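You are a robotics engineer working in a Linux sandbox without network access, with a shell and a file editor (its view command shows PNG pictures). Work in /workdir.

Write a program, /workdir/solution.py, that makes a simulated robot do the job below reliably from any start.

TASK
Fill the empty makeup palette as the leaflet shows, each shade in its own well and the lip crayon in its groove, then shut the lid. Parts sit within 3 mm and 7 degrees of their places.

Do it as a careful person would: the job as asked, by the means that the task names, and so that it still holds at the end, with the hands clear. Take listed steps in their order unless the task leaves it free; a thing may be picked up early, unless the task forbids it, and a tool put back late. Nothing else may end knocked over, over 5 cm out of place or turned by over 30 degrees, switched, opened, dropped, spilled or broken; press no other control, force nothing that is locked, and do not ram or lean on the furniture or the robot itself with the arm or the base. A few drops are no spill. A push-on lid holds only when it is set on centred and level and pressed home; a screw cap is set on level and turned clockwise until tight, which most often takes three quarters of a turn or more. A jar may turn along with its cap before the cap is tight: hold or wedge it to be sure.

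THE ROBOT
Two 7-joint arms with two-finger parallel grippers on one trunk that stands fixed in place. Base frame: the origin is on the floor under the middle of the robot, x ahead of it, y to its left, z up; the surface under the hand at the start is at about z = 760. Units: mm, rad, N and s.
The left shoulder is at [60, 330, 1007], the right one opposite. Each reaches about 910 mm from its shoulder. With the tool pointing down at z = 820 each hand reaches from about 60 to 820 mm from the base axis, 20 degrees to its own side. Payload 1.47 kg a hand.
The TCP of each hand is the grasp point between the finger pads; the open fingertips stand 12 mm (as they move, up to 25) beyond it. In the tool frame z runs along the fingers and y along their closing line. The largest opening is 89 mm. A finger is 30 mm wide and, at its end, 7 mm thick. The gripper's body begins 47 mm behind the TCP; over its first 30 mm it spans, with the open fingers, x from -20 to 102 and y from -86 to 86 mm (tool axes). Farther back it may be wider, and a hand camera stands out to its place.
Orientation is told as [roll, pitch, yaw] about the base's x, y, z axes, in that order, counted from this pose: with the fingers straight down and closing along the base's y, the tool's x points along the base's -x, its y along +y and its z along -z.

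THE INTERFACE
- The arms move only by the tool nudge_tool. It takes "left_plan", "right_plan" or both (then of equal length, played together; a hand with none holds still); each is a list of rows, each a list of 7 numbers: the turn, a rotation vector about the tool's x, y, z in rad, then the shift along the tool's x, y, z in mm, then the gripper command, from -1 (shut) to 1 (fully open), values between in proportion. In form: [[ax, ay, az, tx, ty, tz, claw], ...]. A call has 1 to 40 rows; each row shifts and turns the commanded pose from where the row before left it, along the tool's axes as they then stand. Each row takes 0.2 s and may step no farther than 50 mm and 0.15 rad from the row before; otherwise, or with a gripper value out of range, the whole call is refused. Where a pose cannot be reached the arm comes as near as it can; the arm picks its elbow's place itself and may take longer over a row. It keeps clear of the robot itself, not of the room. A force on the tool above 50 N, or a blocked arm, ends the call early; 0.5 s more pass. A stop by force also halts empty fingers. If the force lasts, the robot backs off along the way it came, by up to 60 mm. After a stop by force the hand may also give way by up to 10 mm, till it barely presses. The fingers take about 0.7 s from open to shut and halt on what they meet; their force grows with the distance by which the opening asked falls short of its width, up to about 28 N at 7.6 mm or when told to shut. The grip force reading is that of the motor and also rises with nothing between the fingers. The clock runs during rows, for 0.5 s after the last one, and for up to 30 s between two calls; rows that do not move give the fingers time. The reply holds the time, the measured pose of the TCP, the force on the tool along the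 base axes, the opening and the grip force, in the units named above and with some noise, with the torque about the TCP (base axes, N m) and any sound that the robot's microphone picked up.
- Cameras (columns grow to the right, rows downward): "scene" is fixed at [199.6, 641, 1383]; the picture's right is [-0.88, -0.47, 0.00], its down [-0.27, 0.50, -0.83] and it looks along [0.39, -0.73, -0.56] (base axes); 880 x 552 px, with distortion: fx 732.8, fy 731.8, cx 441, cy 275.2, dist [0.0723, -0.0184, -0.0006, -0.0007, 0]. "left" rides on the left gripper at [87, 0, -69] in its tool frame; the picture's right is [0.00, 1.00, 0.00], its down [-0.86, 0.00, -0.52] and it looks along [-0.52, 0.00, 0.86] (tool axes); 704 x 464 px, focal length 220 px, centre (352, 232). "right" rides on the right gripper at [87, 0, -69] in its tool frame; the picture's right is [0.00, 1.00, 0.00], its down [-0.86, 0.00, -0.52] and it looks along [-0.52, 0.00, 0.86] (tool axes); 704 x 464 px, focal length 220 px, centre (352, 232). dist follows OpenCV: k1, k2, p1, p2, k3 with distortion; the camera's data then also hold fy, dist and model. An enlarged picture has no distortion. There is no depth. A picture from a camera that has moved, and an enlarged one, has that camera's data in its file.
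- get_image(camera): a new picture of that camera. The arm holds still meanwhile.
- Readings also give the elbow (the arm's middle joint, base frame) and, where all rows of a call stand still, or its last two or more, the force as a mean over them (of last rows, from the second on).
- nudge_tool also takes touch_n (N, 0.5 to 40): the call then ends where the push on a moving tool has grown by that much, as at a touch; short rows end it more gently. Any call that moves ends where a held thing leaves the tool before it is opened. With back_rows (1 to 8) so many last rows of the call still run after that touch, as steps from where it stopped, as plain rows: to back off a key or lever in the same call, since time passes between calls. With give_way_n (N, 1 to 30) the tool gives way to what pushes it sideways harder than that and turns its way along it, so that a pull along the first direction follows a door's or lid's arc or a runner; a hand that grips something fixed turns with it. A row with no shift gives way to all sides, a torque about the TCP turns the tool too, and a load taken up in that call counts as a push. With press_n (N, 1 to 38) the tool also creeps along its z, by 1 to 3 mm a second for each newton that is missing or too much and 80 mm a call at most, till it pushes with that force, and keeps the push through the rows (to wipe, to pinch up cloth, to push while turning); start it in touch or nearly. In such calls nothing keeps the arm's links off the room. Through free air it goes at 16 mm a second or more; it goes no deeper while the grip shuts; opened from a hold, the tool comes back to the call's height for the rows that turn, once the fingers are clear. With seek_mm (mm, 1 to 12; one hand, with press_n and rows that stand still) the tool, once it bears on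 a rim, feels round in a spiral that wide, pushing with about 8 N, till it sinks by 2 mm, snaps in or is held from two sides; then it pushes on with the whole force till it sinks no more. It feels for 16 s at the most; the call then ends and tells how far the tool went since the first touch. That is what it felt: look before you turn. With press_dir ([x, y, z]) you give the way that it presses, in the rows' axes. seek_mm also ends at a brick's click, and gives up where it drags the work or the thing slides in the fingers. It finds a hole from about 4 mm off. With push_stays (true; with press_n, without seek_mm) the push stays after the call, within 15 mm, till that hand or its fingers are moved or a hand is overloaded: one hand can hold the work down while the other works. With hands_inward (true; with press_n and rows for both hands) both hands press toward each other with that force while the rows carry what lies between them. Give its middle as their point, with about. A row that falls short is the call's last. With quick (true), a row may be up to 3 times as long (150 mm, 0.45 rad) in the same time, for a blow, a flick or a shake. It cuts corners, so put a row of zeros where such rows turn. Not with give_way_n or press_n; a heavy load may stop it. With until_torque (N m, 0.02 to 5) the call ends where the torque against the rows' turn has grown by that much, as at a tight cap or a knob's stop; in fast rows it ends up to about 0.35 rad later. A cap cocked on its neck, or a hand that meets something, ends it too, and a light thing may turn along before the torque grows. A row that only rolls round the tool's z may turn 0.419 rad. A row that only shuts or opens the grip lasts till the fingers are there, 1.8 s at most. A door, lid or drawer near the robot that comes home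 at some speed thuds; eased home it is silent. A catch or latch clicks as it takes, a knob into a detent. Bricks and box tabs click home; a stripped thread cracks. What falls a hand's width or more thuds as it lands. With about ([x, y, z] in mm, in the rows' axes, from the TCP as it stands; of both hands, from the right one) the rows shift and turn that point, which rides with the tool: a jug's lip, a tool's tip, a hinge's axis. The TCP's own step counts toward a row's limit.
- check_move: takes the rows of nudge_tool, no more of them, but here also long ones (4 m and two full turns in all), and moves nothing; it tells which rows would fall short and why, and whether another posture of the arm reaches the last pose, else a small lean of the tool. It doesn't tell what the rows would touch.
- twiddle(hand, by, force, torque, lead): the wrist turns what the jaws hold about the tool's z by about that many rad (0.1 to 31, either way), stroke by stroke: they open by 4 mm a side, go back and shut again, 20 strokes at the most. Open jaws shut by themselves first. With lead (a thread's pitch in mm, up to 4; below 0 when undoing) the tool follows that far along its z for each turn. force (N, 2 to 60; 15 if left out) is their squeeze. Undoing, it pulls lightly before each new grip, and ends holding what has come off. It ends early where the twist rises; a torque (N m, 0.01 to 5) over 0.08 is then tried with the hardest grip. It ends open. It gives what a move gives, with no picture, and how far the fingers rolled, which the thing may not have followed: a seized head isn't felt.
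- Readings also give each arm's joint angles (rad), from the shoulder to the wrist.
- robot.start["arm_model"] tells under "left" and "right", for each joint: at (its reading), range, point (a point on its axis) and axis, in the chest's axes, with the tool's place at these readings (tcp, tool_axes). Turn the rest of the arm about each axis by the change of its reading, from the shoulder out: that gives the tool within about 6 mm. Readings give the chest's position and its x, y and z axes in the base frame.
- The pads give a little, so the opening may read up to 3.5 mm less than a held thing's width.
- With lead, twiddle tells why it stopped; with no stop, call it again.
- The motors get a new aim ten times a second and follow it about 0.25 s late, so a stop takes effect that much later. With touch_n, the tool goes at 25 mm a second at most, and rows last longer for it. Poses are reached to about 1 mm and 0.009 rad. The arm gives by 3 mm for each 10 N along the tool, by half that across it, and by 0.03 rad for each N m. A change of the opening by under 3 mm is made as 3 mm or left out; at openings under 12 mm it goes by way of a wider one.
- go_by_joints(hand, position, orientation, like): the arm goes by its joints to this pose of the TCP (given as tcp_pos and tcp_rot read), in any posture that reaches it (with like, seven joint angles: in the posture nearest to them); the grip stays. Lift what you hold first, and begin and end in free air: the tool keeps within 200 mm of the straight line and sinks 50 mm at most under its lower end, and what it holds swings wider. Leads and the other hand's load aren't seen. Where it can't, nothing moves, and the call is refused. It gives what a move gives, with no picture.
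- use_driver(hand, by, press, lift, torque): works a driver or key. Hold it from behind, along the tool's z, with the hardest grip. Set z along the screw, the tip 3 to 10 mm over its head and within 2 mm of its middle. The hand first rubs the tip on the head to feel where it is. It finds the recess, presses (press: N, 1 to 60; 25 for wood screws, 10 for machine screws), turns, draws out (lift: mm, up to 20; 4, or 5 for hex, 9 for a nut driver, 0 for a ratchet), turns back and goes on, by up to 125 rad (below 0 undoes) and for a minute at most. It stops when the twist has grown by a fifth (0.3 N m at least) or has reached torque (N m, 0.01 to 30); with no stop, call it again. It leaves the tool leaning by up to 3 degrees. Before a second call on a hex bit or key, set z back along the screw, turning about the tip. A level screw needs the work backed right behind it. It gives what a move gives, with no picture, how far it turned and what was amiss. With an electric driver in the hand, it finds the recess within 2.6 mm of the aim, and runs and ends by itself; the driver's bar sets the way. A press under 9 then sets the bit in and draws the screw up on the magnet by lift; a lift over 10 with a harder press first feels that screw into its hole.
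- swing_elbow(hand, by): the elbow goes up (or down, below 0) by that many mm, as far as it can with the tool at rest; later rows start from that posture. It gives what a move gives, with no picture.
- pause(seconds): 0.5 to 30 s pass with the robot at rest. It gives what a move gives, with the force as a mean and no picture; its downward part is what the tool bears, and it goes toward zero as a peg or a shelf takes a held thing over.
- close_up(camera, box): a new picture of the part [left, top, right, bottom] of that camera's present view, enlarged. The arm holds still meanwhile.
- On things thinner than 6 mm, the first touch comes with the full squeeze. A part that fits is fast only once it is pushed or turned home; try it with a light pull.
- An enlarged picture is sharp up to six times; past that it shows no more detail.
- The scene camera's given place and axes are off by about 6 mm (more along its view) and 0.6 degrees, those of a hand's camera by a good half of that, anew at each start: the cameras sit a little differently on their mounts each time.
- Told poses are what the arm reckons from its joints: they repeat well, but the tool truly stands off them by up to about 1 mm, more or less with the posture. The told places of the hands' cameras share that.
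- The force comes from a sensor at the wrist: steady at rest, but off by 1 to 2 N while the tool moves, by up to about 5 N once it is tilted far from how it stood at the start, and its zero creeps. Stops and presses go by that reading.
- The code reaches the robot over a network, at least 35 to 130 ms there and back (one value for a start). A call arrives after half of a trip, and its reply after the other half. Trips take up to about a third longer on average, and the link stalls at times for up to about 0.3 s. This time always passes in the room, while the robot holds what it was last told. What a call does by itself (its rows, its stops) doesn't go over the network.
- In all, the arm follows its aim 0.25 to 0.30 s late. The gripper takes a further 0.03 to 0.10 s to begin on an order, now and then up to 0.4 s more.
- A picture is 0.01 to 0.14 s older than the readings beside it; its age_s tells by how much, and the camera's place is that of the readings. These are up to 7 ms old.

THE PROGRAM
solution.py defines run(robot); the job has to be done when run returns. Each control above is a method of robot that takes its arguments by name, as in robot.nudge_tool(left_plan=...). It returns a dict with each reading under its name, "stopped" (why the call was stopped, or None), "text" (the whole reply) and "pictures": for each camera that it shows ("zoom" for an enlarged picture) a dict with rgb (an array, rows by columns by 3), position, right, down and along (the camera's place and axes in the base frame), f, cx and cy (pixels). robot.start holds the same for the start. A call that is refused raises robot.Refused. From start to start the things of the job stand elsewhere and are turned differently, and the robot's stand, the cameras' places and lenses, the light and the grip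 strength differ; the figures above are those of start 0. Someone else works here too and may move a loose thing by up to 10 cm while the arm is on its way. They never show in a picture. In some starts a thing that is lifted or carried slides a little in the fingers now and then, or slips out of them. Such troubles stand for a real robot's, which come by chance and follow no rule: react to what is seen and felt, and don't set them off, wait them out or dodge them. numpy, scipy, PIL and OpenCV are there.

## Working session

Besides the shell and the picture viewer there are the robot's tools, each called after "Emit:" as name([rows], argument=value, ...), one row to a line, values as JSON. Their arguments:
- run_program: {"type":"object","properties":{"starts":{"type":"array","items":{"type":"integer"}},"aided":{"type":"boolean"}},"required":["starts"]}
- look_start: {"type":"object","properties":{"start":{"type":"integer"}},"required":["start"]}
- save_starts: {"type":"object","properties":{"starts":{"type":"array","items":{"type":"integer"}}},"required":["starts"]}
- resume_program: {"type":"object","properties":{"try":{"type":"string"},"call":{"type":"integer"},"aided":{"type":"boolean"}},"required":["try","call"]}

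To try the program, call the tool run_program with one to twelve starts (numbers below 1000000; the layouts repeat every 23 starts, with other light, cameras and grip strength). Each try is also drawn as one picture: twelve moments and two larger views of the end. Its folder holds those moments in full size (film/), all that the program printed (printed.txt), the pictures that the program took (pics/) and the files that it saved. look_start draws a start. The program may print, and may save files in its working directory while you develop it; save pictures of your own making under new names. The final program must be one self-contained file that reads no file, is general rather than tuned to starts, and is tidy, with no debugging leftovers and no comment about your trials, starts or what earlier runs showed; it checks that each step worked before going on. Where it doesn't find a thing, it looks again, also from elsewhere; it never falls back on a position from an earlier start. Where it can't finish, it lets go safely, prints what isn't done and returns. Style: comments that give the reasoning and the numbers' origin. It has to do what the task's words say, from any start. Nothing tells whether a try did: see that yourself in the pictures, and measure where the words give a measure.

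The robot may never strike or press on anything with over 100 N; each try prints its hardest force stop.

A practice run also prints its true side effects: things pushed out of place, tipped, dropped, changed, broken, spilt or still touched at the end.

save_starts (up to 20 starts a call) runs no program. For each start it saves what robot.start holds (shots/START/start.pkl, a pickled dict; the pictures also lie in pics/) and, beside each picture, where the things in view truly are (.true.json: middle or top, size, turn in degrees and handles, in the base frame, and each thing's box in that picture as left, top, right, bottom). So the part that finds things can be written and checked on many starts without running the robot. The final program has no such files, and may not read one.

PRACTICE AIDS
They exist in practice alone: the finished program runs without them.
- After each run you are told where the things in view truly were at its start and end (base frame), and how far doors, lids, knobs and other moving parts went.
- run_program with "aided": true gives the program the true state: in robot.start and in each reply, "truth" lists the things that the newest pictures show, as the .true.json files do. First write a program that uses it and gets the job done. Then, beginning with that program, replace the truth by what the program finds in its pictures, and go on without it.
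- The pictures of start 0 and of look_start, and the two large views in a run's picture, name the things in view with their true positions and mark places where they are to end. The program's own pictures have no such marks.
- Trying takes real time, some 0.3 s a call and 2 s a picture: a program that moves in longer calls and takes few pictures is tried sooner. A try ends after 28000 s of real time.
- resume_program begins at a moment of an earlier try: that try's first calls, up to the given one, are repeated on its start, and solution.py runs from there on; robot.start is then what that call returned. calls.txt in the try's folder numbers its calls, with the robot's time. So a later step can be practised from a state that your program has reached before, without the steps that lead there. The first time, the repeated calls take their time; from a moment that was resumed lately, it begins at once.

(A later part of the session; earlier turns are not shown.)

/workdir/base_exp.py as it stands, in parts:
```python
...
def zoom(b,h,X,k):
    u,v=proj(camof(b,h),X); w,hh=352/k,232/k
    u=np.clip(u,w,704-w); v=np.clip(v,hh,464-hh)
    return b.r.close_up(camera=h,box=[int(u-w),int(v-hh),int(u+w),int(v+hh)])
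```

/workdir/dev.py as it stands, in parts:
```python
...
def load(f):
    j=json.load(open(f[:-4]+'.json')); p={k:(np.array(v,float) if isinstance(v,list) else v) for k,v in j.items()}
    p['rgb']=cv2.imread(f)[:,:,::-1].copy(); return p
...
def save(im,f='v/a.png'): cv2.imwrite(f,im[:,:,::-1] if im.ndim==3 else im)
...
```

View /workdir/runs/070_start220/film.png

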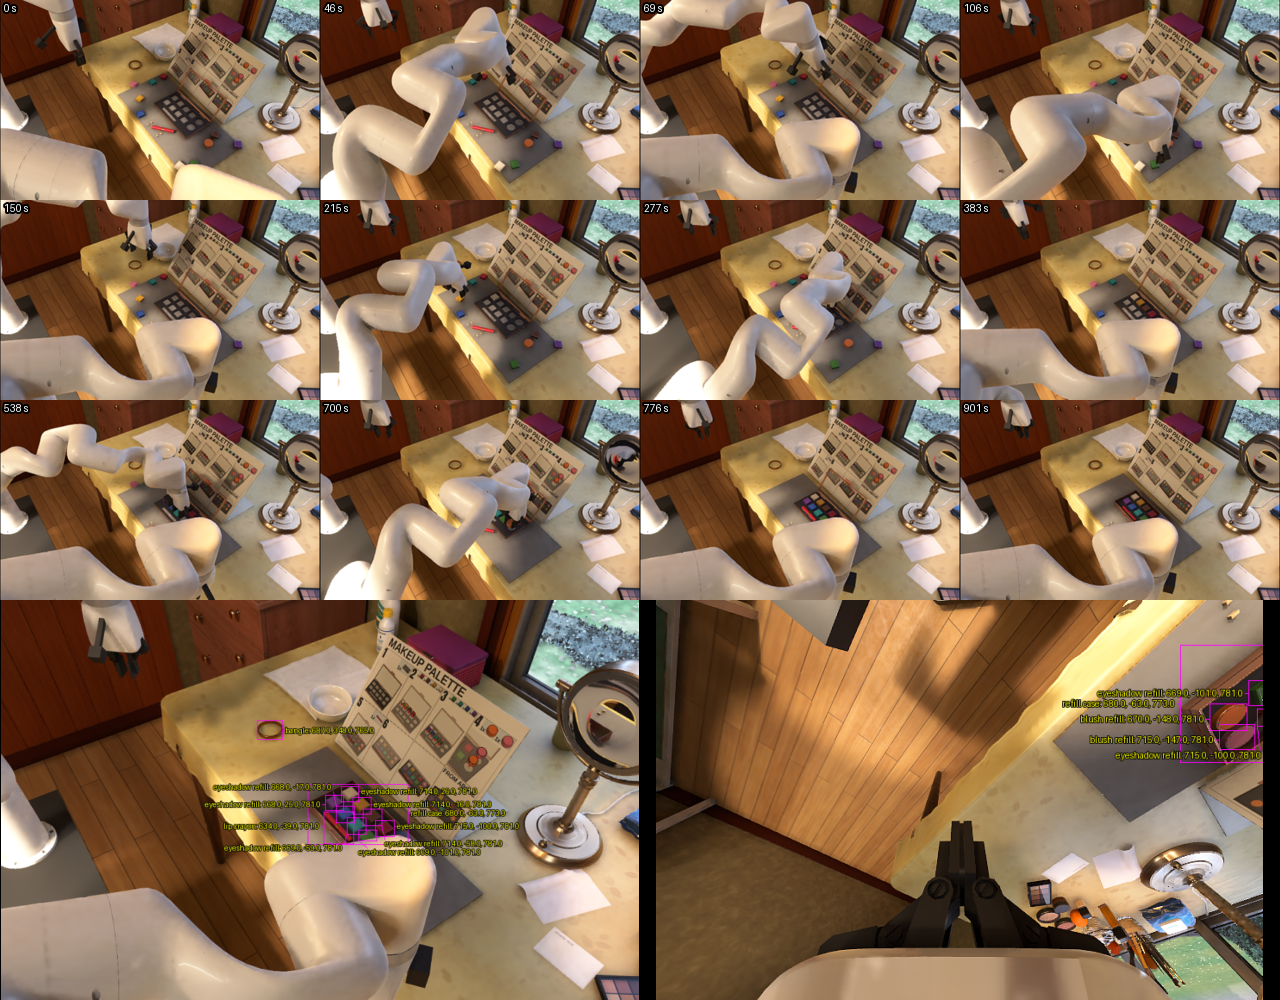

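Emit:
run_program(starts=[225,226,227,228,229,230,231,232,233,234,235])

```text
start 225: the program ran to its end; ended at 819 s after 503 calls; force stops 0; side effects: none; picture: runs/071_start225/film.png
truly, at the start (base frame, mm): refill case middle [608.0, -108.0, 773.0], turned 89.0 degrees; eyeshadow refill middle [505.0, -254.0, 773.0], turned 18.0 degrees; eyeshadow refill middle [436.0, 0.0, 773.0], turned 167.0 degrees; eyeshadow refill middle [486.0, -361.0, 773.0], turned 180.0 degrees; eyeshadow refill middle [545.0, 83.0, 773.0], turned -173.0 degrees; eyeshadow refill middle [642.0, -269.0, 773.0], turned -90.0 degrees; eyeshadow refill middle [413.0, 60.0, 772.0], turned 133.0 degrees; eyeshadow refill middle [479.0, 136.0, 773.0], turned 131.0 degrees; eyeshadow refill middle [657.0, -402.0, 767.0], turned -41.0 degrees; blush refill middle [488.0, 64.0, 773.0], turned -132.0 degrees; blush refill middle [424.0, -110.0, 773.0], turned -178.0 degrees; lip crayon middle [422.0, -228.0, 773.0], turned -86.0 degrees; refill case lid middle [500.0, -106.0, 833.0], turned to 120.0 degrees (shut 0.0, open 120.0); project board middle [552.0, -101.0, 765.0], turned -90.0 degrees; bangle middle [629.0, 238.0, 765.0], turned -79.0 degrees
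truly, at the end (base frame, mm): refill case middle [609.0, -108.0, 773.0], turned 89.0 degrees; eyeshadow refill middle [573.0, -196.0, 781.0], turned -1.0 degrees; eyeshadow refill middle [574.0, -154.0, 781.0], turned -1.0 degrees; eyeshadow refill middle [574.0, -112.0, 781.0], turned 179.0 degrees; eyeshadow refill middle [576.0, -70.0, 781.0], turned 179.0 degrees; eyeshadow refill middle [618.0, -196.0, 781.0], turned -91.0 degrees; eyeshadow refill middle [620.0, -154.0, 781.0], turned 179.0 degrees; eyeshadow refill middle [621.0, -113.0, 781.0], turned 88.0 degrees; eyeshadow refill middle [621.0, -71.0, 781.0], turned -2.0 degrees; blush refill middle [577.0, -23.0, 781.0], turned -74.0 degrees; blush refill middle [622.0, -24.0, 781.0], turned -135.0 degrees; lip crayon middle [656.0, -135.0, 781.0], turned -91.0 degrees; bangle middle [629.0, 238.0, 765.0], turned -79.0 degrees; swatch card middle [715.0, -560.0, 760.0], turned -84.0 degrees
truly, parts that move: refill case lid turns from 0 (shut) to 120 (open) degrees: 120 at the start, 0 to 120 on the way, -0 at the end; mirror light knob turns from 0 (shut) to 120 (open) degrees: 0 at the start, 0 to 0 on the way, 0 at the end; mirror head turns from 0 (shut) to 180 (open) degrees: 0 at the start, 0 to 0 on the way, 0 at the end

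start 226: the program ran to its end; ended at 781 s after 530 calls; force stops 0; side effects: none; picture: runs/071_start226/film.png
truly, at the start (base frame, mm): refill case middle [587.0, -70.0, 773.0], turned -90.0 degrees; eyeshadow refill middle [460.0, 14.0, 773.0], turned -148.0 degrees; eyeshadow refill middle [507.0, 89.0, 773.0], turned 42.0 degrees; eyeshadow refill middle [496.0, -274.0, 773.0], turned -18.0 degrees; eyeshadow refill middle [465.0, 185.0, 773.0], turned 163.0 degrees; eyeshadow refill middle [470.0, -66.0, 773.0], turned 103.0 degrees; eyeshadow refill middle [523.0, 207.0, 771.0], turned -87.0 degrees; eyeshadow refill middle [406.0, 77.0, 770.0], turned -82.0 degrees; eyeshadow refill middle [505.0, -221.0, 773.0], turned -155.0 degrees; blush refill middle [638.0, 193.0, 773.0], turned 117.0 degrees; blush refill middle [690.0, -333.0, 772.0], turned 148.0 degrees; lip crayon middle [464.0, -134.0, 773.0], turned 30.0 degrees; project board middle [552.0, -70.0, 765.0], turned -90.0 degrees; refill case lid middle [696.0, -70.0, 833.0], turned to 120.0 degrees (shut 0.0, open 120.0); palette leaflet middle [800.0, 5.0, 893.0], turned -90.0 degrees
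truly, at the end (base frame, mm): refill case middle [587.0, -69.0, 773.0], turned -90.0 degrees; eyeshadow refill middle [621.0, 18.0, 781.0], turned 180.0 degrees; eyeshadow refill middle [621.0, -23.0, 781.0], turned 0.0 degrees; eyeshadow refill middle [622.0, -65.0, 781.0], turned 90.0 degrees; eyeshadow refill middle [621.0, -108.0, 781.0], turned -180.0 degrees; eyeshadow refill middle [576.0, 19.0, 781.0], turned 90.0 degrees; eyeshadow refill middle [575.0, -23.0, 781.0], turned -90.0 degrees; eyeshadow refill middle [575.0, -65.0, 781.0], turned -90.0 degrees; eyeshadow refill middle [575.0, -107.0, 781.0], turned -180.0 degrees; blush refill middle [622.0, -154.0, 781.0], turned 116.0 degrees; blush refill middle [576.0, -155.0, 781.0], turned 149.0 degrees; lip crayon middle [541.0, -43.0, 781.0], turned 90.0 degrees; bangle middle [606.0, 348.0, 765.0], turned -124.0 degrees; swatch card middle [715.0, -510.0, 760.0], turned -84.0 degrees; brush washing bowl middle [761.0, 315.0, 789.0], turned -8.0 degrees
truly, parts that move: refill case lid turns from 0 (shut) to 120 (open) degrees: 120 at the start, -0 to 120 on the way, -0 at the end; mirror head turns from 0 (shut) to 180 (open) degrees: 0 at the start, 0 to 0 on the way, 0 at the end; mirror light knob turns from 0 (shut) to 120 (open) degrees: 0 at the start, 0 to 0 on the way, 0 at the end

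start 227: the program ran to its end; ended at 666 s after 429 calls; force stops 0; side effects: none; picture: runs/071_start227/film.png
truly, at the start (base frame, mm): refill case middle [637.0, -20.0, 773.0], turned -90.0 degrees; eyeshadow refill middle [726.0, -247.0, 773.0], turned -29.0 degrees; eyeshadow refill middle [530.0, 234.0, 773.0], turned -159.0 degrees; eyeshadow refill middle [507.0, -192.0, 773.0], turned 170.0 degrees; eyeshadow refill middle [458.0, 244.0, 771.0], turned 17.0 degrees; eyeshadow refill middle [559.0, -270.0, 773.0], turned 156.0 degrees; eyeshadow refill middle [544.0, 150.0, 773.0], turned 46.0 degrees; eyeshadow refill middle [613.0, 227.0, 773.0], turned -123.0 degrees; eyeshadow refill middle [597.0, -170.0, 773.0], turned 71.0 degrees; blush refill middle [629.0, 148.0, 773.0], turned -68.0 degrees; blush refill middle [487.0, 96.0, 773.0], turned 75.0 degrees; lip crayon middle [692.0, -178.0, 773.0], turned -162.0 degrees; bangle middle [663.0, 336.0, 765.0], turned -69.0 degrees; project board middle [602.0, -20.0, 765.0], turned -90.0 degrees
truly, at the end (base frame, mm): refill case middle [637.0, -20.0, 773.0], turned -90.0 degrees; eyeshadow refill middle [672.0, 68.0, 781.0], turned 0.0 degrees; eyeshadow refill middle [671.0, 26.0, 781.0], turned 180.0 degrees; eyeshadow refill middle [672.0, -16.0, 781.0], turned 180.0 degrees; eyeshadow refill middle [671.0, -58.0, 781.0], turned 180.0 degrees; eyeshadow refill middle [627.0, 68.0, 781.0], turned 180.0 degrees; eyeshadow refill middle [625.0, 26.0, 781.0], turned 90.0 degrees; eyeshadow refill middle [626.0, -16.0, 781.0], turned -90.0 degrees; eyeshadow refill middle [625.0, -58.0, 781.0], turned 89.0 degrees; blush refill middle [671.0, -106.0, 781.0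], turned -100.0 degrees; blush refill middle [626.0, -105.0, 781.0], turned 76.0 degrees; lip crayon middle [591.0, 6.0, 781.0], turned -90.0 degrees; bangle middle [663.0, 336.0, 765.0], turned -69.0 degrees; swatch card middle [765.0, -460.0, 760.0], turned -84.0 degrees
truly, parts that move: refill case lid turns from 0 (shut) to 120 (open) degrees: 120 at the start, -0 to 120 on the way, -0 at the end; mirror light knob turns from 0 (shut) to 120 (open) degrees: 0 at the start, 0 to 0 on the way, 0 at the end; mirror head turns from 0 (shut) to 180 (open) degrees: 0 at the start, 0 to 0 on the way, 0 at the end

start 228: the program ran to its end; ended at 500 s after 345 calls; force stops 0; side effects: none; picture: runs/071_start228/film.png
truly, at the start (base frame, mm): refill case middle [587.0, 30.0, 773.0], turned -90.0 degrees; eyeshadow refill middle [459.0, -208.0, 773.0], turned 4.0 degrees; eyeshadow refill middle [581.0, 306.0, 771.0], turned -103.0 degrees; eyeshadow refill middle [618.0, -230.0, 773.0], turned 115.0 degrees; eyeshadow refill middle [440.0, 151.0, 773.0], turned 7.0 degrees; eyeshadow refill middle [484.0, 30.0, 773.0], turned -18.0 degrees; eyeshadow refill middle [493.0, 225.0, 773.0], turned 137.0 degrees; eyeshadow refill middle [585.0, 200.0, 773.0], turned 52.0 degrees; eyeshadow refill middle [676.0, -244.0, 772.0], turned -32.0 degrees; blush refill middle [492.0, 303.0, 772.0], turned 108.0 degrees; blush refill middle [583.0, -172.0, 773.0], turned -2.0 degrees; lip crayon middle [447.0, -72.0, 773.0], turned 117.0 degrees; bangle middle [592.0, 413.0, 765.0], turned -56.0 degrees; project board middle [552.0, 30.0, 765.0], turned -90.0 degrees; refill case lid middle [696.0, 30.0, 833.0], turned to 120.0 degrees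 (shut 0.0, open 120.0); brush washing bowl middle [766.0, 393.0, 786.0], turned 1.0 degrees
truly, at the end (base frame, mm): refill case middle [587.0, 30.0, 773.0], turned -90.0 degrees; eyeshadow refill middle [622.0, 118.0, 781.0], turned 0.0 degrees; eyeshadow refill middle [622.0, 76.0, 781.0], turned -180.0 degrees; eyeshadow refill middle [622.0, 34.0, 781.0], turned 180.0 degrees; eyeshadow refill middle [622.0, -8.0, 781.0], turned 0.0 degrees; eyeshadow refill middle [576.0, 118.0, 781.0], turned 1.0 degrees; eyeshadow refill middle [577.0, 75.0, 781.0], turned 180.0 degrees; eyeshadow refill middle [576.0, 33.0, 781.0], turned 89.0 degrees; eyeshadow refill middle [576.0, -8.0, 781.0], turned 0.0 degrees; blush refill middle [621.0, -56.0, 781.0], turned 33.0 degrees; blush refill middle [576.0, -56.0, 781.0], turned -3.0 degrees; lip crayon middle [541.0, 54.0, 781.0], turned 90.0 degrees; bangle middle [592.0, 413.0, 765.0], turned -56.0 degrees; swatch card middle [715.0, -410.0, 760.0], turned -84.0 degrees; palette lid middle [745.0, -515.0, 771.0], turned to -0.0 degrees (shut 0.0, open 135.0); eyeshadow palette middle [745.0, -515.0, 764.0], turned -35.0 degrees
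truly, parts that move: refill case lid turns from 0 (shut) to 120 (open) degrees: 120 at the start, -0 to 120 on the way, -0 at the end; palette lid turns from 0 (shut) to 135 (open) degrees: -0 at the start, -0 to -0 on the way, -0 at the end; mirror light knob turns from 0 (shut) to 120 (open) degrees: 0 at the start, 0 to 0 on the way, 0 at the end

start 229: the program ran to its end; ended at 658 s after 442 calls; force stops 0; side effects: none; picture: runs/071_start229/film.png
truly, at the start (base frame, mm): refill case middle [587.0, -20.0, 773.0], turned -90.0 degrees; eyeshadow refill middle [621.0, -283.0, 773.0], turned 110.0 degrees; eyeshadow refill middle [634.0, 198.0, 773.0], turned -105.0 degrees; eyeshadow refill middle [492.0, -129.0, 773.0], turned 95.0 degrees; eyeshadow refill middle [534.0, 196.0, 773.0], turned -122.0 degrees; eyeshadow refill middle [419.0, -161.0, 773.0], turned -95.0 degrees; eyeshadow refill middle [461.0, 204.0, 773.0], turned -168.0 degrees; eyeshadow refill middle [423.0, 135.0, 773.0], turned 18.0 degrees; eyeshadow refill middle [682.0, -311.0, 767.0], turned -116.0 degrees; blush refill middle [433.0, 64.0, 773.0], turned -159.0 degrees; blush refill middle [663.0, -169.0, 773.0], turned 81.0 degrees; lip crayon middle [551.0, -215.0, 773.0], turned 129.0 degrees; bangle middle [582.0, 349.0, 765.0], turned -100.0 degrees; project board middle [552.0, -20.0, 765.0], turned -90.0 degrees; refill case lid middle [696.0, -20.0, 833.0], turned to 120.0 degrees (shut 0.0, open 120.0); palette leaflet middle [800.0, 79.0, 893.0], turned -90.0 degrees
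truly, at the end (base frame, mm): refill case middle [587.0, -20.0, 773.0], turned -90.0 degrees; eyeshadow refill middle [622.0, 68.0, 781.0], turned 180.0 degrees; eyeshadow refill middle [622.0, 26.0, 781.0], turned -180.0 degrees; eyeshadow refill middle [622.0, -16.0, 781.0], turned 90.0 degrees; eyeshadow refill middle [622.0, -58.0, 781.0], turned -180.0 degrees; eyeshadow refill middle [576.0, 68.0, 781.0], turned -90.0 degrees; eyeshadow refill middle [576.0, 26.0, 781.0], turned -180.0 degrees; eyeshadow refill middle [576.0, -16.0, 781.0], turned 0.0 degrees; eyeshadow refill middle [576.0, -59.0, 781.0], turned -90.0 degrees; blush refill middle [622.0, -105.0, 781.0], turned -159.0 degrees; blush refill middle [577.0, -105.0, 781.0], turned -172.0 degrees; lip crayon middle [541.0, 5.0, 781.0], turned 90.0 degrees; bangle middle [582.0, 349.0, 765.0], turned -100.0 degrees; swatch card middle [715.0, -460.0, 760.0], turned -84.0 degrees; palette lid middle [745.0, -565.0, 771.0], turned to -0.0 degrees (shut 0.0, open 135.0); brush washing bowl middle [773.0, 367.0, 789.0], turned -3.0 degrees
truly, parts that move: refill case lid turns from 0 (shut) to 120 (open) degrees: 120 at the start, -0 to 120 on the way, -0 at the end; palette lid turns from 0 (shut) to 135 (open) degrees: -0 at the start, -0 to -0 on the way, -0 at the end; mirror head turns from 0 (shut) to 180 (open) degrees: 0 at the start, 0 to 0 on the way, 0 at the end; mirror light knob turns from 0 (shut) to 120 (open) degrees: 0 at the start, 0 to 0 on the way, 0 at the end

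start 230: the program ran to its end; ended at 703 s after 450 calls; force stops 0; side effects: none; picture: runs/071_start230/film.png
truly, at the start (base frame, mm): refill case middle [637.0, -20.0, 773.0], turned -90.0 degrees; eyeshadow refill middle [731.0, -293.0, 773.0], turned -73.0 degrees; eyeshadow refill middle [468.0, 165.0, 773.0], turned 78.0 degrees; eyeshadow refill middle [528.0, -147.0, 773.0], turned 82.0 degrees; eyeshadow refill middle [474.0, 98.0, 773.0], turned 76.0 degrees; eyeshadow refill middle [538.0, 15.0, 773.0], turned -64.0 degrees; eyeshadow refill middle [570.0, 242.0, 773.0], turned 41.0 degrees; eyeshadow refill middle [668.0, 156.0, 773.0], turned -16.0 degrees; eyeshadow refill middle [721.0, -218.0, 773.0], turned -157.0 degrees; blush refill middle [664.0, 268.0, 769.0], turned -123.0 degrees; blush refill middle [458.0, -115.0, 771.0], turned -6.0 degrees; lip crayon middle [534.0, -250.0, 773.0], turned -24.0 degrees; project board middle [602.0, -20.0, 765.0], turned -90.0 degrees; refill case lid middle [746.0, -20.0, 833.0], turned to 120.0 degrees (shut 0.0, open 120.0); bangle middle [643.0, 413.0, 765.0], turned -77.0 degrees
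truly, at the end (base frame, mm): refill case middle [637.0, -20.0, 773.0], turned -90.0 degrees; eyeshadow refill middle [673.0, 68.0, 781.0], turned 1.0 degrees; eyeshadow refill middle [672.0, 26.0, 781.0], turned 0.0 degrees; eyeshadow refill middle [673.0, -16.0, 781.0], turned 90.0 degrees; eyeshadow refill middle [673.0, -58.0, 781.0], turned 91.0 degrees; eyeshadow refill middle [626.0, 68.0, 781.0], turned -90.0 degrees; eyeshadow refill middle [626.0, 25.0, 781.0], turned 0.0 degrees; eyeshadow refill middle [626.0, -17.0, 781.0], turned -1.0 degrees; eyeshadow refill middle [627.0, -59.0, 781.0], turned 180.0 degrees; blush refill middle [673.0, -105.0, 781.0], turned 152.0 degrees; blush refill middle [627.0, -105.0, 781.0], turned -7.0 degrees; lip crayon middle [591.0, 4.0, 781.0], turned -90.0 degrees; bangle middle [643.0, 413.0, 765.0], turned -77.0 degrees; swatch card middle [765.0, -460.0, 760.0], turned -84.0 degrees
truly, parts that move: refill case lid turns from 0 (shut) to 120 (open) degrees: 120 at the start, -0 to 120 on the way, -0 at the end; mirror light knob turns from 0 (shut) to 120 (open) degrees: 0 at the start, 0 to 0 on the way, 0 at the end; mirror head turns from 0 (shut) to 180 (open) degrees: 0 at the start, 0 to 0 on the way, 0 at the end

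start 231: the program ran to its end; ended at 747 s after 445 calls; force stops 0; side effects: none; picture: runs/071_start231/film.png
truly, at the start (base frame, mm): refill case middle [712.0, -55.0, 773.0], turned 89.0 degrees; eyeshadow refill middle [773.0, -347.0, 771.0], turned -54.0 degrees; eyeshadow refill middle [579.0, 70.0, 773.0], turned 146.0 degrees; eyeshadow refill middle [541.0, -282.0, 773.0], turned 40.0 degrees; eyeshadow refill middle [600.0, 220.0, 767.0], turned -74.0 degrees; eyeshadow refill middle [597.0, -344.0, 772.0], turned -149.0 degrees; eyeshadow refill middle [567.0, 154.0, 773.0], turned -117.0 degrees; eyeshadow refill middle [667.0, 142.0, 773.0], turned 88.0 degrees; eyeshadow refill middle [543.0, -218.0, 773.0], turned -49.0 degrees; blush refill middle [719.0, 168.0, 773.0], turned -11.0 degrees; blush refill middle [621.0, -273.0, 773.0], turned -76.0 degrees; lip crayon middle [525.0, -37.0, 773.0], turned -75.0 degrees; refill case lid middle [603.0, -53.0, 833.0], turned to 120.0 degrees (shut 0.0, open 120.0); project board middle [652.0, -70.0, 765.0], turned -90.0 degrees; bangle middle [677.0, 310.0, 765.0], turned -89.0 degrees
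truly, at the end (base frame, mm): refill case middle [714.0, -55.0, 773.0], turned 89.0 degrees; eyeshadow refill middle [678.0, -142.0, 781.0], turned -1.0 degrees; eyeshadow refill middle [679.0, -100.0, 781.0], turned 180.0 degrees; eyeshadow refill middle [679.0, -58.0, 781.0], turned -1.0 degrees; eyeshadow refill middle [680.0, -16.0, 781.0], turned -91.0 degrees; eyeshadow refill middle [724.0, -143.0, 781.0], turned -91.0 degrees; eyeshadow refill middle [725.0, -101.0, 781.0], turned -91.0 degrees; eyeshadow refill middle [725.0, -59.0, 781.0], turned -1.0 degrees; eyeshadow refill middle [726.0, -17.0, 781.0], turned 179.0 degrees; blush refill middle [680.0, 30.0, 781.0], turned -11.0 degrees; blush refill middle [726.0, 31.0, 781.0], turned -74.0 degrees; lip crayon middle [760.0, -80.0, 781.0], turned 89.0 degrees; bangle middle [677.0, 310.0, 765.0], turned -89.0 degrees
truly, parts that move: refill case lid turns from 0 (shut) to 120 (open) degrees: 120 at the start, -0 to 120 on the way, -0 at the end; mirror light knob turns from 0 (shut) to 120 (open) degrees: 0 at the start, 0 to 0 on the way, 0 at the end; mirror head turns from 0 (shut) to 180 (open) degrees: 0 at the start, 0 to 0 on the way, 0 at the end

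start 232: the program ran to its end; ended at 622 s after 404 calls; force stops 0; side effects: none; picture: runs/071_start232/film.png
truly, at the start (base frame, mm): refill case middle [537.0, 80.0, 773.0], turned -90.0 degrees; eyeshadow refill middle [478.0, -176.0, 773.0], turned -173.0 degrees; eyeshadow refill middle [466.0, 292.0, 773.0], turned -127.0 degrees; eyeshadow refill middle [528.0, -142.0, 773.0], turned -47.0 degrees; eyeshadow refill middle [380.0, 234.0, 773.0], turned -65.0 degrees; eyeshadow refill middle [607.0, -139.0, 773.0], turned 98.0 degrees; eyeshadow refill middle [538.0, 300.0, 773.0], turned 0.0 degrees; eyeshadow refill middle [397.0, 138.0, 773.0], turned 83.0 degrees; eyeshadow refill middle [419.0, -6.0, 773.0], turned 25.0 degrees; blush refill middle [560.0, 366.0, 770.0], turned -135.0 degrees; blush refill middle [372.0, 73.0, 773.0], turned -105.0 degrees; lip crayon middle [371.0, -110.0, 773.0], turned -123.0 degrees; project board middle [502.0, 80.0, 765.0], turned -90.0 degrees; refill case lid middle [646.0, 80.0, 833.0], turned to 120.0 degrees (shut 0.0, open 120.0); palette leaflet middle [750.0, 155.0, 893.0], turned -90.0 degrees; bangle middle [575.0, 458.0, 765.0], turned -72.0 degrees
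truly, at the end (base frame, mm): refill case middle [537.0, 80.0, 773.0], turned -90.0 degrees; eyeshadow refill middle [572.0, 168.0, 781.0], turned 180.0 degrees; eyeshadow refill middle [571.0, 125.0, 781.0], turned 180.0 degrees; eyeshadow refill middle [572.0, 83.0, 781.0], turned -90.0 degrees; eyeshadow refill middle [571.0, 42.0, 781.0], turned -91.0 degrees; eyeshadow refill middle [526.0, 168.0, 781.0], turned 90.0 degrees; eyeshadow refill middle [527.0, 127.0, 781.0], turned 0.0 degrees; eyeshadow refill middle [526.0, 84.0, 781.0], turned 90.0 degrees; eyeshadow refill middle [526.0, 42.0, 781.0], turned -1.0 degrees; blush refill middle [571.0, -5.0, 781.0], turned 148.0 degrees; blush refill middle [526.0, -5.0, 781.0], turned -104.0 degrees; lip crayon middle [492.0, 106.0, 781.0], turned -90.0 degrees; bangle middle [575.0, 458.0, 765.0], turned -72.0 degrees; swatch card middle [665.0, -360.0, 760.0], turned -84.0 degrees; brush washing bowl middle [701.0, 473.0, 789.0], turned 2.0 degrees; palette lid middle [695.0, -465.0, 771.0], turned to -0.0 degrees (shut 0.0, open 135.0)
truly, parts that move: refill case lid turns from 0 (shut) to 120 (open) degrees: 120 at the start, -0 to 120 on the way, -0 at the end; palette lid turns from 0 (shut) to 135 (open) degrees: -0 at the start, -0 to -0 on the way, -0 at the end; mirror light knob turns from 0 (shut) to 120 (open) degrees: 0 at the start, 0 to 0 on the way, 0 at the end

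start 233: the program ran to its end; ended at 616 s after 400 calls; force stops 0; side effects: none; picture: runs/071_start233/film.png
truly, at the start (base frame, mm): refill case middle [637.0, 30.0, 773.0], turned -90.0 degrees; eyeshadow refill middle [457.0, -83.0, 771.0], turned 58.0 degrees; eyeshadow refill middle [461.0, 209.0, 772.0], turned -117.0 degrees; eyeshadow refill middle [587.0, -259.0, 770.0], turned 38.0 degrees; eyeshadow refill middle [641.0, 218.0, 773.0], turned -1.0 degrees; eyeshadow refill middle [484.0, -132.0, 773.0], turned -89.0 degrees; eyeshadow refill middle [502.0, 271.0, 773.0], turned -82.0 degrees; eyeshadow refill middle [680.0, 278.0, 773.0], turned -112.0 degrees; eyeshadow refill middle [521.0, -211.0, 773.0], turned -138.0 degrees; blush refill middle [531.0, 174.0, 773.0], turned 167.0 degrees; blush refill middle [715.0, -134.0, 773.0], turned 7.0 degrees; lip crayon middle [475.0, 94.0, 773.0], turned -93.0 degrees; project board middle [602.0, 30.0, 765.0], turned -90.0 degrees
truly, at the end (base frame, mm): refill case middle [637.0, 30.0, 773.0], turned -90.0 degrees; eyeshadow refill middle [672.0, 118.0, 781.0], turned -90.0 degrees; eyeshadow refill middle [672.0, 76.0, 781.0], turned 90.0 degrees; eyeshadow refill middle [673.0, 34.0, 781.0], turned 90.0 degrees; eyeshadow refill middle [672.0, -9.0, 781.0], turned -90.0 degrees; eyeshadow refill middle [626.0, 117.0, 781.0], turned -90.0 degrees; eyeshadow refill middle [626.0, 76.0, 781.0], turned -90.0 degrees; eyeshadow refill middle [627.0, 33.0, 781.0], turned -90.0 degrees; eyeshadow refill middle [626.0, -9.0, 781.0], turned -180.0 degrees; blush refill middle [672.0, -55.0, 781.0], turned 168.0 degrees; blush refill middle [626.0, -56.0, 781.0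], turned 99.0 degrees; lip crayon middle [592.0, 55.0, 781.0], turned -90.0 degrees; bangle middle [640.0, 452.0, 765.0], turned -68.0 degrees
truly, parts that move: refill case lid turns from 0 (shut) to 120 (open) degrees: 120 at the start, -0 to 120 on the way, -0 at the end; mirror light knob turns from 0 (shut) to 120 (open) degrees: 0 at the start, 0 to 0 on the way, 0 at the end; mirror head turns from 0 (shut) to 180 (open) degrees: 0 at the start, 0 to 0 on the way, 0 at the end; palette lid turns from 0 (shut) to 135 (open) degrees: -0 at the start, -0 to -0 on the way, -0 at the end

start 234: the program ran to its end; ended at 883 s after 526 calls; force stops 0; side effects: none; picture: runs/071_start234/film.png
truly, at the start (base frame, mm): refill case middle [714.0, -75.0, 773.0], turned 92.0 degrees; eyeshadow refill middle [535.0, -305.0, 773.0], turned 145.0 degrees; eyeshadow refill middle [544.0, 155.0, 773.0], turned -58.0 degrees; eyeshadow refill middle [509.0, -247.0, 771.0], turned 152.0 degrees; eyeshadow refill middle [708.0, 103.0, 773.0], turned -159.0 degrees; eyeshadow refill middle [693.0, -280.0, 773.0], turned 172.0 degrees; eyeshadow refill middle [587.0, 36.0, 773.0], turned -149.0 degrees; eyeshadow refill middle [645.0, 103.0, 773.0], turned -63.0 degrees; eyeshadow refill middle [613.0, -348.0, 771.0], turned 51.0 degrees; blush refill middle [694.0, 177.0, 773.0], turned -152.0 degrees; blush refill middle [567.0, -162.0, 773.0], turned -127.0 degrees; lip crayon middle [547.0, -70.0, 773.0], turned -90.0 degrees; refill case lid middle [605.0, -78.0, 833.0], turned to 120.0 degrees (shut 0.0, open 120.0); project board middle [652.0, -70.0, 765.0], turned -90.0 degrees
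truly, at the end (base frame, mm): refill case middle [715.0, -75.0, 773.0], turned 92.0 degrees; eyeshadow refill middle [683.0, -164.0, 781.0], turned -179.0 degrees; eyeshadow refill middle [682.0, -122.0, 781.0], turned -88.0 degrees; eyeshadow refill middle [681.0, -80.0, 781.0], turned -178.0 degrees; eyeshadow refill middle [679.0, -38.0, 781.0], turned -178.0 degrees; eyeshadow refill middle [729.0, -163.0, 781.0], turned -178.0 degrees; eyeshadow refill middle [728.0, -121.0, 781.0], turned -178.0 degrees; eyeshadow refill middle [727.0, -79.0, 781.0], turned -88.0 degrees; eyeshadow refill middle [725.0, -37.0, 781.0], turned 93.0 degrees; blush refill middle [678.0, 8.0, 781.0], turned -147.0 degrees; blush refill middle [724.0, 11.0, 781.0], turned -124.0 degrees; lip crayon middle [762.0, -97.0, 781.0], turned 92.0 degrees; bangle middle [699.0, 345.0, 765.0], turned -58.0 degrees
truly, parts that move: refill case lid turns from 0 (shut) to 120 (open) degrees: 120 at the start, -0 to 120 on the way, -0 at the end; mirror light knob turns from 0 (shut) to 120 (open) degrees: 0 at the start, 0 to 0 on the way, 0 at the end; mirror head turns from 0 (shut) to 180 (open) degrees: 0 at the start, 0 to 0 on the way, 0 at the end

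start 235: the program ran to its end; ended at 552 s after 379 calls; force stops 0; side effects: none; picture: runs/071_start235/film.png
truly, at the start (base frame, mm): refill case middle [537.0, -70.0, 773.0], turned -90.0 degrees; eyeshadow refill middle [372.0, -250.0, 773.0], turned 174.0 degrees; eyeshadow refill middle [420.0, -5.0, 773.0], turned 155.0 degrees; eyeshadow refill middle [463.0, -359.0, 767.0], turned -8.0 degrees; eyeshadow refill middle [560.0, 129.0, 773.0], turned 87.0 degrees; eyeshadow refill middle [604.0, -324.0, 773.0], turned 101.0 degrees; eyeshadow refill middle [472.0, 220.0, 767.0], turned 77.0 degrees; eyeshadow refill middle [412.0, 161.0, 773.0], turned -123.0 degrees; eyeshadow refill middle [444.0, -291.0, 773.0], turned 95.0 degrees; blush refill middle [578.0, 188.0, 773.0], turned -163.0 degrees; blush refill middle [551.0, -245.0, 773.0], turned -11.0 degrees; lip crayon middle [368.0, 38.0, 773.0], turned -78.0 degrees; bangle middle [554.0, 342.0, 765.0], turned -82.0 degrees; project board middle [502.0, -70.0, 765.0], turned -90.0 degrees; refill case lid middle [646.0, -70.0, 833.0], turned to 120.0 degrees (shut 0.0, open 120.0); brush washing bowl middle [700.0, 319.0, 789.0], turned -8.0 degrees
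truly, at the end (base frame, mm): refill case middle [537.0, -70.0, 773.0], turned -90.0 degrees; eyeshadow refill middle [572.0, 18.0, 781.0], turned -180.0 degrees; eyeshadow refill middle [572.0, -24.0, 781.0], turned 180.0 degrees; eyeshadow refill middle [572.0, -66.0, 781.0], turned 90.0 degrees; eyeshadow refill middle [572.0, -108.0, 781.0], turned 90.0 degrees; eyeshadow refill middle [526.0, 17.0, 781.0], turned 90.0 degrees; eyeshadow refill middle [527.0, -25.0, 781.0], turned 90.0 degrees; eyeshadow refill middle [527.0, -67.0, 781.0], turned -90.0 degrees; eyeshadow refill middle [526.0, -109.0, 781.0], turned 90.0 degrees; blush refill middle [572.0, -155.0, 781.0], turned -178.0 degrees; blush refill middle [526.0, -156.0, 781.0], turned -11.0 degrees; lip crayon middle [491.0, -46.0, 781.0], turned -90.0 degrees; bangle middle [554.0, 342.0, 765.0], turned -82.0 degrees; swatch card middle [665.0, -510.0, 760.0], turned -84.0 degrees; brush washing bowl middle [700.0, 319.0, 789.0], turned -8.0 degrees; palette lid middle [695.0, -615.0, 771.0], turned to -0.0 degrees (shut 0.0, open 135.0)
truly, parts that move: refill case lid turns from 0 (shut) to 120 (open) degrees: 120 at the start, -0 to 120 on the way, -0 at the end; palette lid turns from 0 (shut) to 135 (open) degrees: -0 at the start, -0 to -0 on the way, -0 at the end; mirror light knob turns from 0 (shut) to 120 (open) degrees: 0 at the start, 0 to 0 on the way, 0 at the end; mirror head turns from 0 (shut) to 180 (open) degrees: 0 at the start, 0 to 0 on the way, 0 at the end
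```

```bash
cd /workdir && cat runs/071_*/printed.txt | wc -c && ls runs/071_start226 && ls runs/071_start226/pics | head -4 && cat runs/071_start226/pics/$(ls runs/071_start226/pics | grep zoom.json | head -1) | head -c 700; echo; grep -v -h -E "^[0-9]+ [0-9.]+ s [a-z_]+$" runs/07[01]_*/calls.txt | head -5
python3 - <<'EOF'
import glob, json, os
for d in sorted(glob.glob('runs/07[01]_start*')):
    seq=[]
    for f in sorted(glob.glob(d+'/pics/*zoom.json'), key=lambda f:int(os.path.basename(f).split('_')[0])):
        j=json.load(open(f)); seq.append((int(os.path.basename(f).split('_')[0]), round(j['f']/220,1)))
    wide=[n for n,z in seq if abs(z-1.5)<0.06]
    print(d[5:], len(seq), 'wide looks at', wide, 'spot looks', sum(abs(z-1.15)<0.08 for n,z in seq), 'in-finger', sum(abs(z-2.4)<0.06 or abs(z-1.9)<0.04 for n,z in seq))
EOF
```

```text
0
calls.txt
film
film.png
pics
printed.txt
solution.py
000_left.json
000_left.png
000_right.json
000_right.png
{"position": [482.3, 58.6, 1068.4], "right": [0.0009, 1.0, 0.0001], "down": [0.8568, -0.0008, 0.5156], "along": [0.5156, -0.0004, -0.8568], "f": 440.6, "cx": 542.0, "cy": 318.0, "age_s": 0.034}
070_start213 68 wide looks at [42] spot looks 0 in-finger 11
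070_start214 110 wide looks at [29] spot looks 0 in-finger 11
070_start215 67 wide looks at [28] spot looks 0 in-finger 11
070_start216 71 wide looks at [27, 292, 301] spot looks 0 in-finger 11
070_start217 92 wide looks at [26] spot looks 0 in-finger 11
070_start218 68 wide looks at [26] spot looks 0 in-finger 11
070_start219 73 wide looks at [27] spot looks 2 in-finger 12
070_start220 83 wide looks at [85] spot looks 2 in-finger 11
070_start221 67 wide looks at [27] spot looks 0 in-finger 11
070_start222 68 wide looks at [27] spot looks 0 in-finger 11
070_start223 68 wide looks at [29] spot looks 0 in-finger 11
070_start224 75 wide looks at [27] spot looks 1 in-finger 11
071_start225 88 wide looks at [26, 77, 104, 455, 464] spot looks 3 in-finger 12
071_start226 91 wide looks at [27, 300, 310] spot looks 0 in-finger 12
071_start227 79 wide looks at [26, 80, 83, 407, 410] spot looks 0 in-finger 12
071_start228 72 wide looks at [28] spot looks 0 in-finger 11
071_start229 75 wide looks at [26] spot looks 0 in-finger 11
071_start230 88 wide looks at [27, 403, 406] spot looks 0 in-finger 11
071_start231 73 wide looks at [28] spot looks 2 in-finger 11
071_start232 68 wide looks at [24] spot looks 0 in-finger 11
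071_start233 69 wide looks at [28] spot looks 0 in-finger 11
071_start234 81 wide looks at [32, 217, 262, 431, 457] spot looks 4 in-finger 11
071_start235 67 wide looks at [26] spot looks 0 in-finger 11
```

```bash
cd /workdir && python3 - <<'EOF'
import numpy as np
# true end places as told after runs 070 and 071: case (x, y, turn), then the eleven parts in the leaflet's order
E = {
213:(637,-120,-90,"672 -32 673 -74 672 -116 672 -158 626 -33 627 -75 627 -116 626 -158 672 -205 626 -206 591 -95"),
214:(537,30,-90,"572 118 572 76 572 33 572 -8 526 118 526 76 526 34 526 -8 572 -55 527 -55 491 55"),
215:(637,-120,-90,"672 -31 672 -74 672 -116 672 -157 626 -32 626 -73 626 -115 627 -157 672 -205 626 -205 591 -94"),
216:(637,80,-90,"672 168 672 125 672 84 671 42 626 167 625 126 625 83 626 41 671 -5 625 -6 591 105"),
217:(588,30,-90,"622 118 622 76 623 34 622 -8 577 117 576 76 577 33 576 -8 622 -55 577 -55 542 56"),
218:(637,-70,-90,"672 19 672 -23 672 -65 672 -108 627 18 627 -24 626 -66 626 -108 672 -154 626 -155 591 -45"),
219:(687,-70,-90,"723 18 723 -24 722 -66 723 -108 677 18 676 -24 677 -65 677 -107 722 -155 676 -155 642 -46"),
220:(680,-63,-89,"714 26 714 -16 714 -58 715 -100 668 25 668 -17 669 -59 669 -101 715 -147 670 -148 634 -39"),
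221:(637,80,-90,"672 168 672 126 672 84 673 41 626 167 626 125 626 83 626 41 672 -6 627 -5 591 104"),
222:(588,-20,-90,"623 69 623 26 623 -15 624 -58 577 69 577 26 578 -16 578 -57 623 -105 578 -104 542 6"),
223:(588,30,-90,"622 118 622 75 622 33 623 -8 577 117 577 75 577 33 577 -9 623 -55 577 -56 541 54"),
224:(635,-68,-90,"670 20 670 -22 669 -64 670 -106 624 19 625 -23 624 -65 624 -106 669 -154 624 -153 590 -44"),
225:(609,-108,89,"573 -196 574 -154 574 -112 576 -70 618 -196 620 -154 621 -113 621 -71 577 -23 622 -24 656 -135"),
226:(587,-69,-90,"621 18 621 -23 622 -65 621 -108 576 19 575 -23 575 -65 575 -107 622 -154 576 -155 541 -43"),
227:(637,-20,-90,"672 68 671 26 672 -16 671 -58 627 68 625 26 626 -16 625 -58 671 -106 626 -105 591 6"),
228:(587,30,-90,"622 118 622 76 622 34 622 -8 576 118 577 75 576 33 576 -8 621 -56 576 -56 541 54"),
229:(587,-20,-90,"622 68 622 26 622 -16 622 -58 576 68 576 26 576 -16 576 -59 622 -105 577 -105 541 5"),
230:(637,-20,-90,"673 68 672 26 673 -16 673 -58 626 68 626 25 626 -17 627 -59 673 -105 627 -105 591 4"),
231:(714,-55,89,"678 -142 679 -100 679 -58 680 -16 724 -143 725 -101 725 -59 726 -17 680 30 726 31 760 -80"),
232:(537,80,-90,"572 168 571 125 572 83 571 42 526 168 527 127 526 84 526 42 571 -5 526 -5 492 106"),
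233:(637,30,-90,"672 118 672 76 673 34 672 -9 626 117 626 76 627 33 626 -9 672 -55 626 -56 592 55"),
234:(715,-75,92,"683 -164 682 -122 681 -80 679 -38 729 -163 728 -121 727 -79 725 -37 678 8 724 11 762 -97"),
235:(537,-70,-90,"572 18 572 -24 572 -66 572 -108 526 17 527 -25 527 -67 526 -109 572 -155 526 -156 491 -46")}
W=np.array([(35,y) for y in (88,46,4,-38)]+[(-11,y) for y in (88,46,4,-38)]+[(35,-85),(-11,-85),(-46,25)],float)
worst={}
for s,(x,y,t,p) in E.items():
    a=np.radians(t+90); R=np.array([[np.cos(a),-np.sin(a)],[np.sin(a),np.cos(a)]])
    worst[s]=round(float(np.linalg.norm(np.array(p.split(),float).reshape(-1,2)-(W@R.T+(x,y)),axis=1).max()),1)
print(worst, max(worst.values()))
EOF
```

```text
{213: 1.4, 214: 1.0, 215: 1.4, 216: 1.4, 217: 1.0, 218: 1.0, 219: 1.4, 220: 1.5, 221: 1.4, 222: 1.4, 223: 1.4, 224: 1.4, 225: 1.9, 226: 1.4, 227: 1.4, 228: 1.4, 229: 1.0, 230: 1.4, 231: 1.3, 232: 1.4, 233: 1.4, 234: 1.4, 235: 1.4} 1.9
```

```bash
cd /workdir && python3 - <<'EOF'
import glob, json, os
from PIL import Image, ImageDraw
cases=[('070_start216',292),('071_start225',455),('071_start226',300),('071_start227',80),('071_start227',407),('071_start230',403),('071_start234',431)]
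w,h=380,250
W=Image.new('RGB',(w*5,h*len(cases)))
for r,(d,n) in enumerate(cases):
    fs=sorted(glob.glob(f'runs/{d}/pics/*zoom.png'), key=lambda f:int(os.path.basename(f).split('_')[0]))
    ns=[int(os.path.basename(f).split('_')[0]) for f in fs]
    i=ns.index(n)
    for c,k in enumerate((i-2,i-1,i,i+2,i+3)):
        j=json.load(open(fs[k][:-3]+'json'))
        im=Image.open(fs[k]).convert('RGB').resize((w,h)); ImageDraw.Draw(im).text((4,4),f"{d[4:]} #{ns[k]} x{j['f']/220:.1f}",fill=(255,255,0))
        W.paste(im,(c*w,r*h))
W.save('v/recov.png')
EOF
```

```text
(no output)
```

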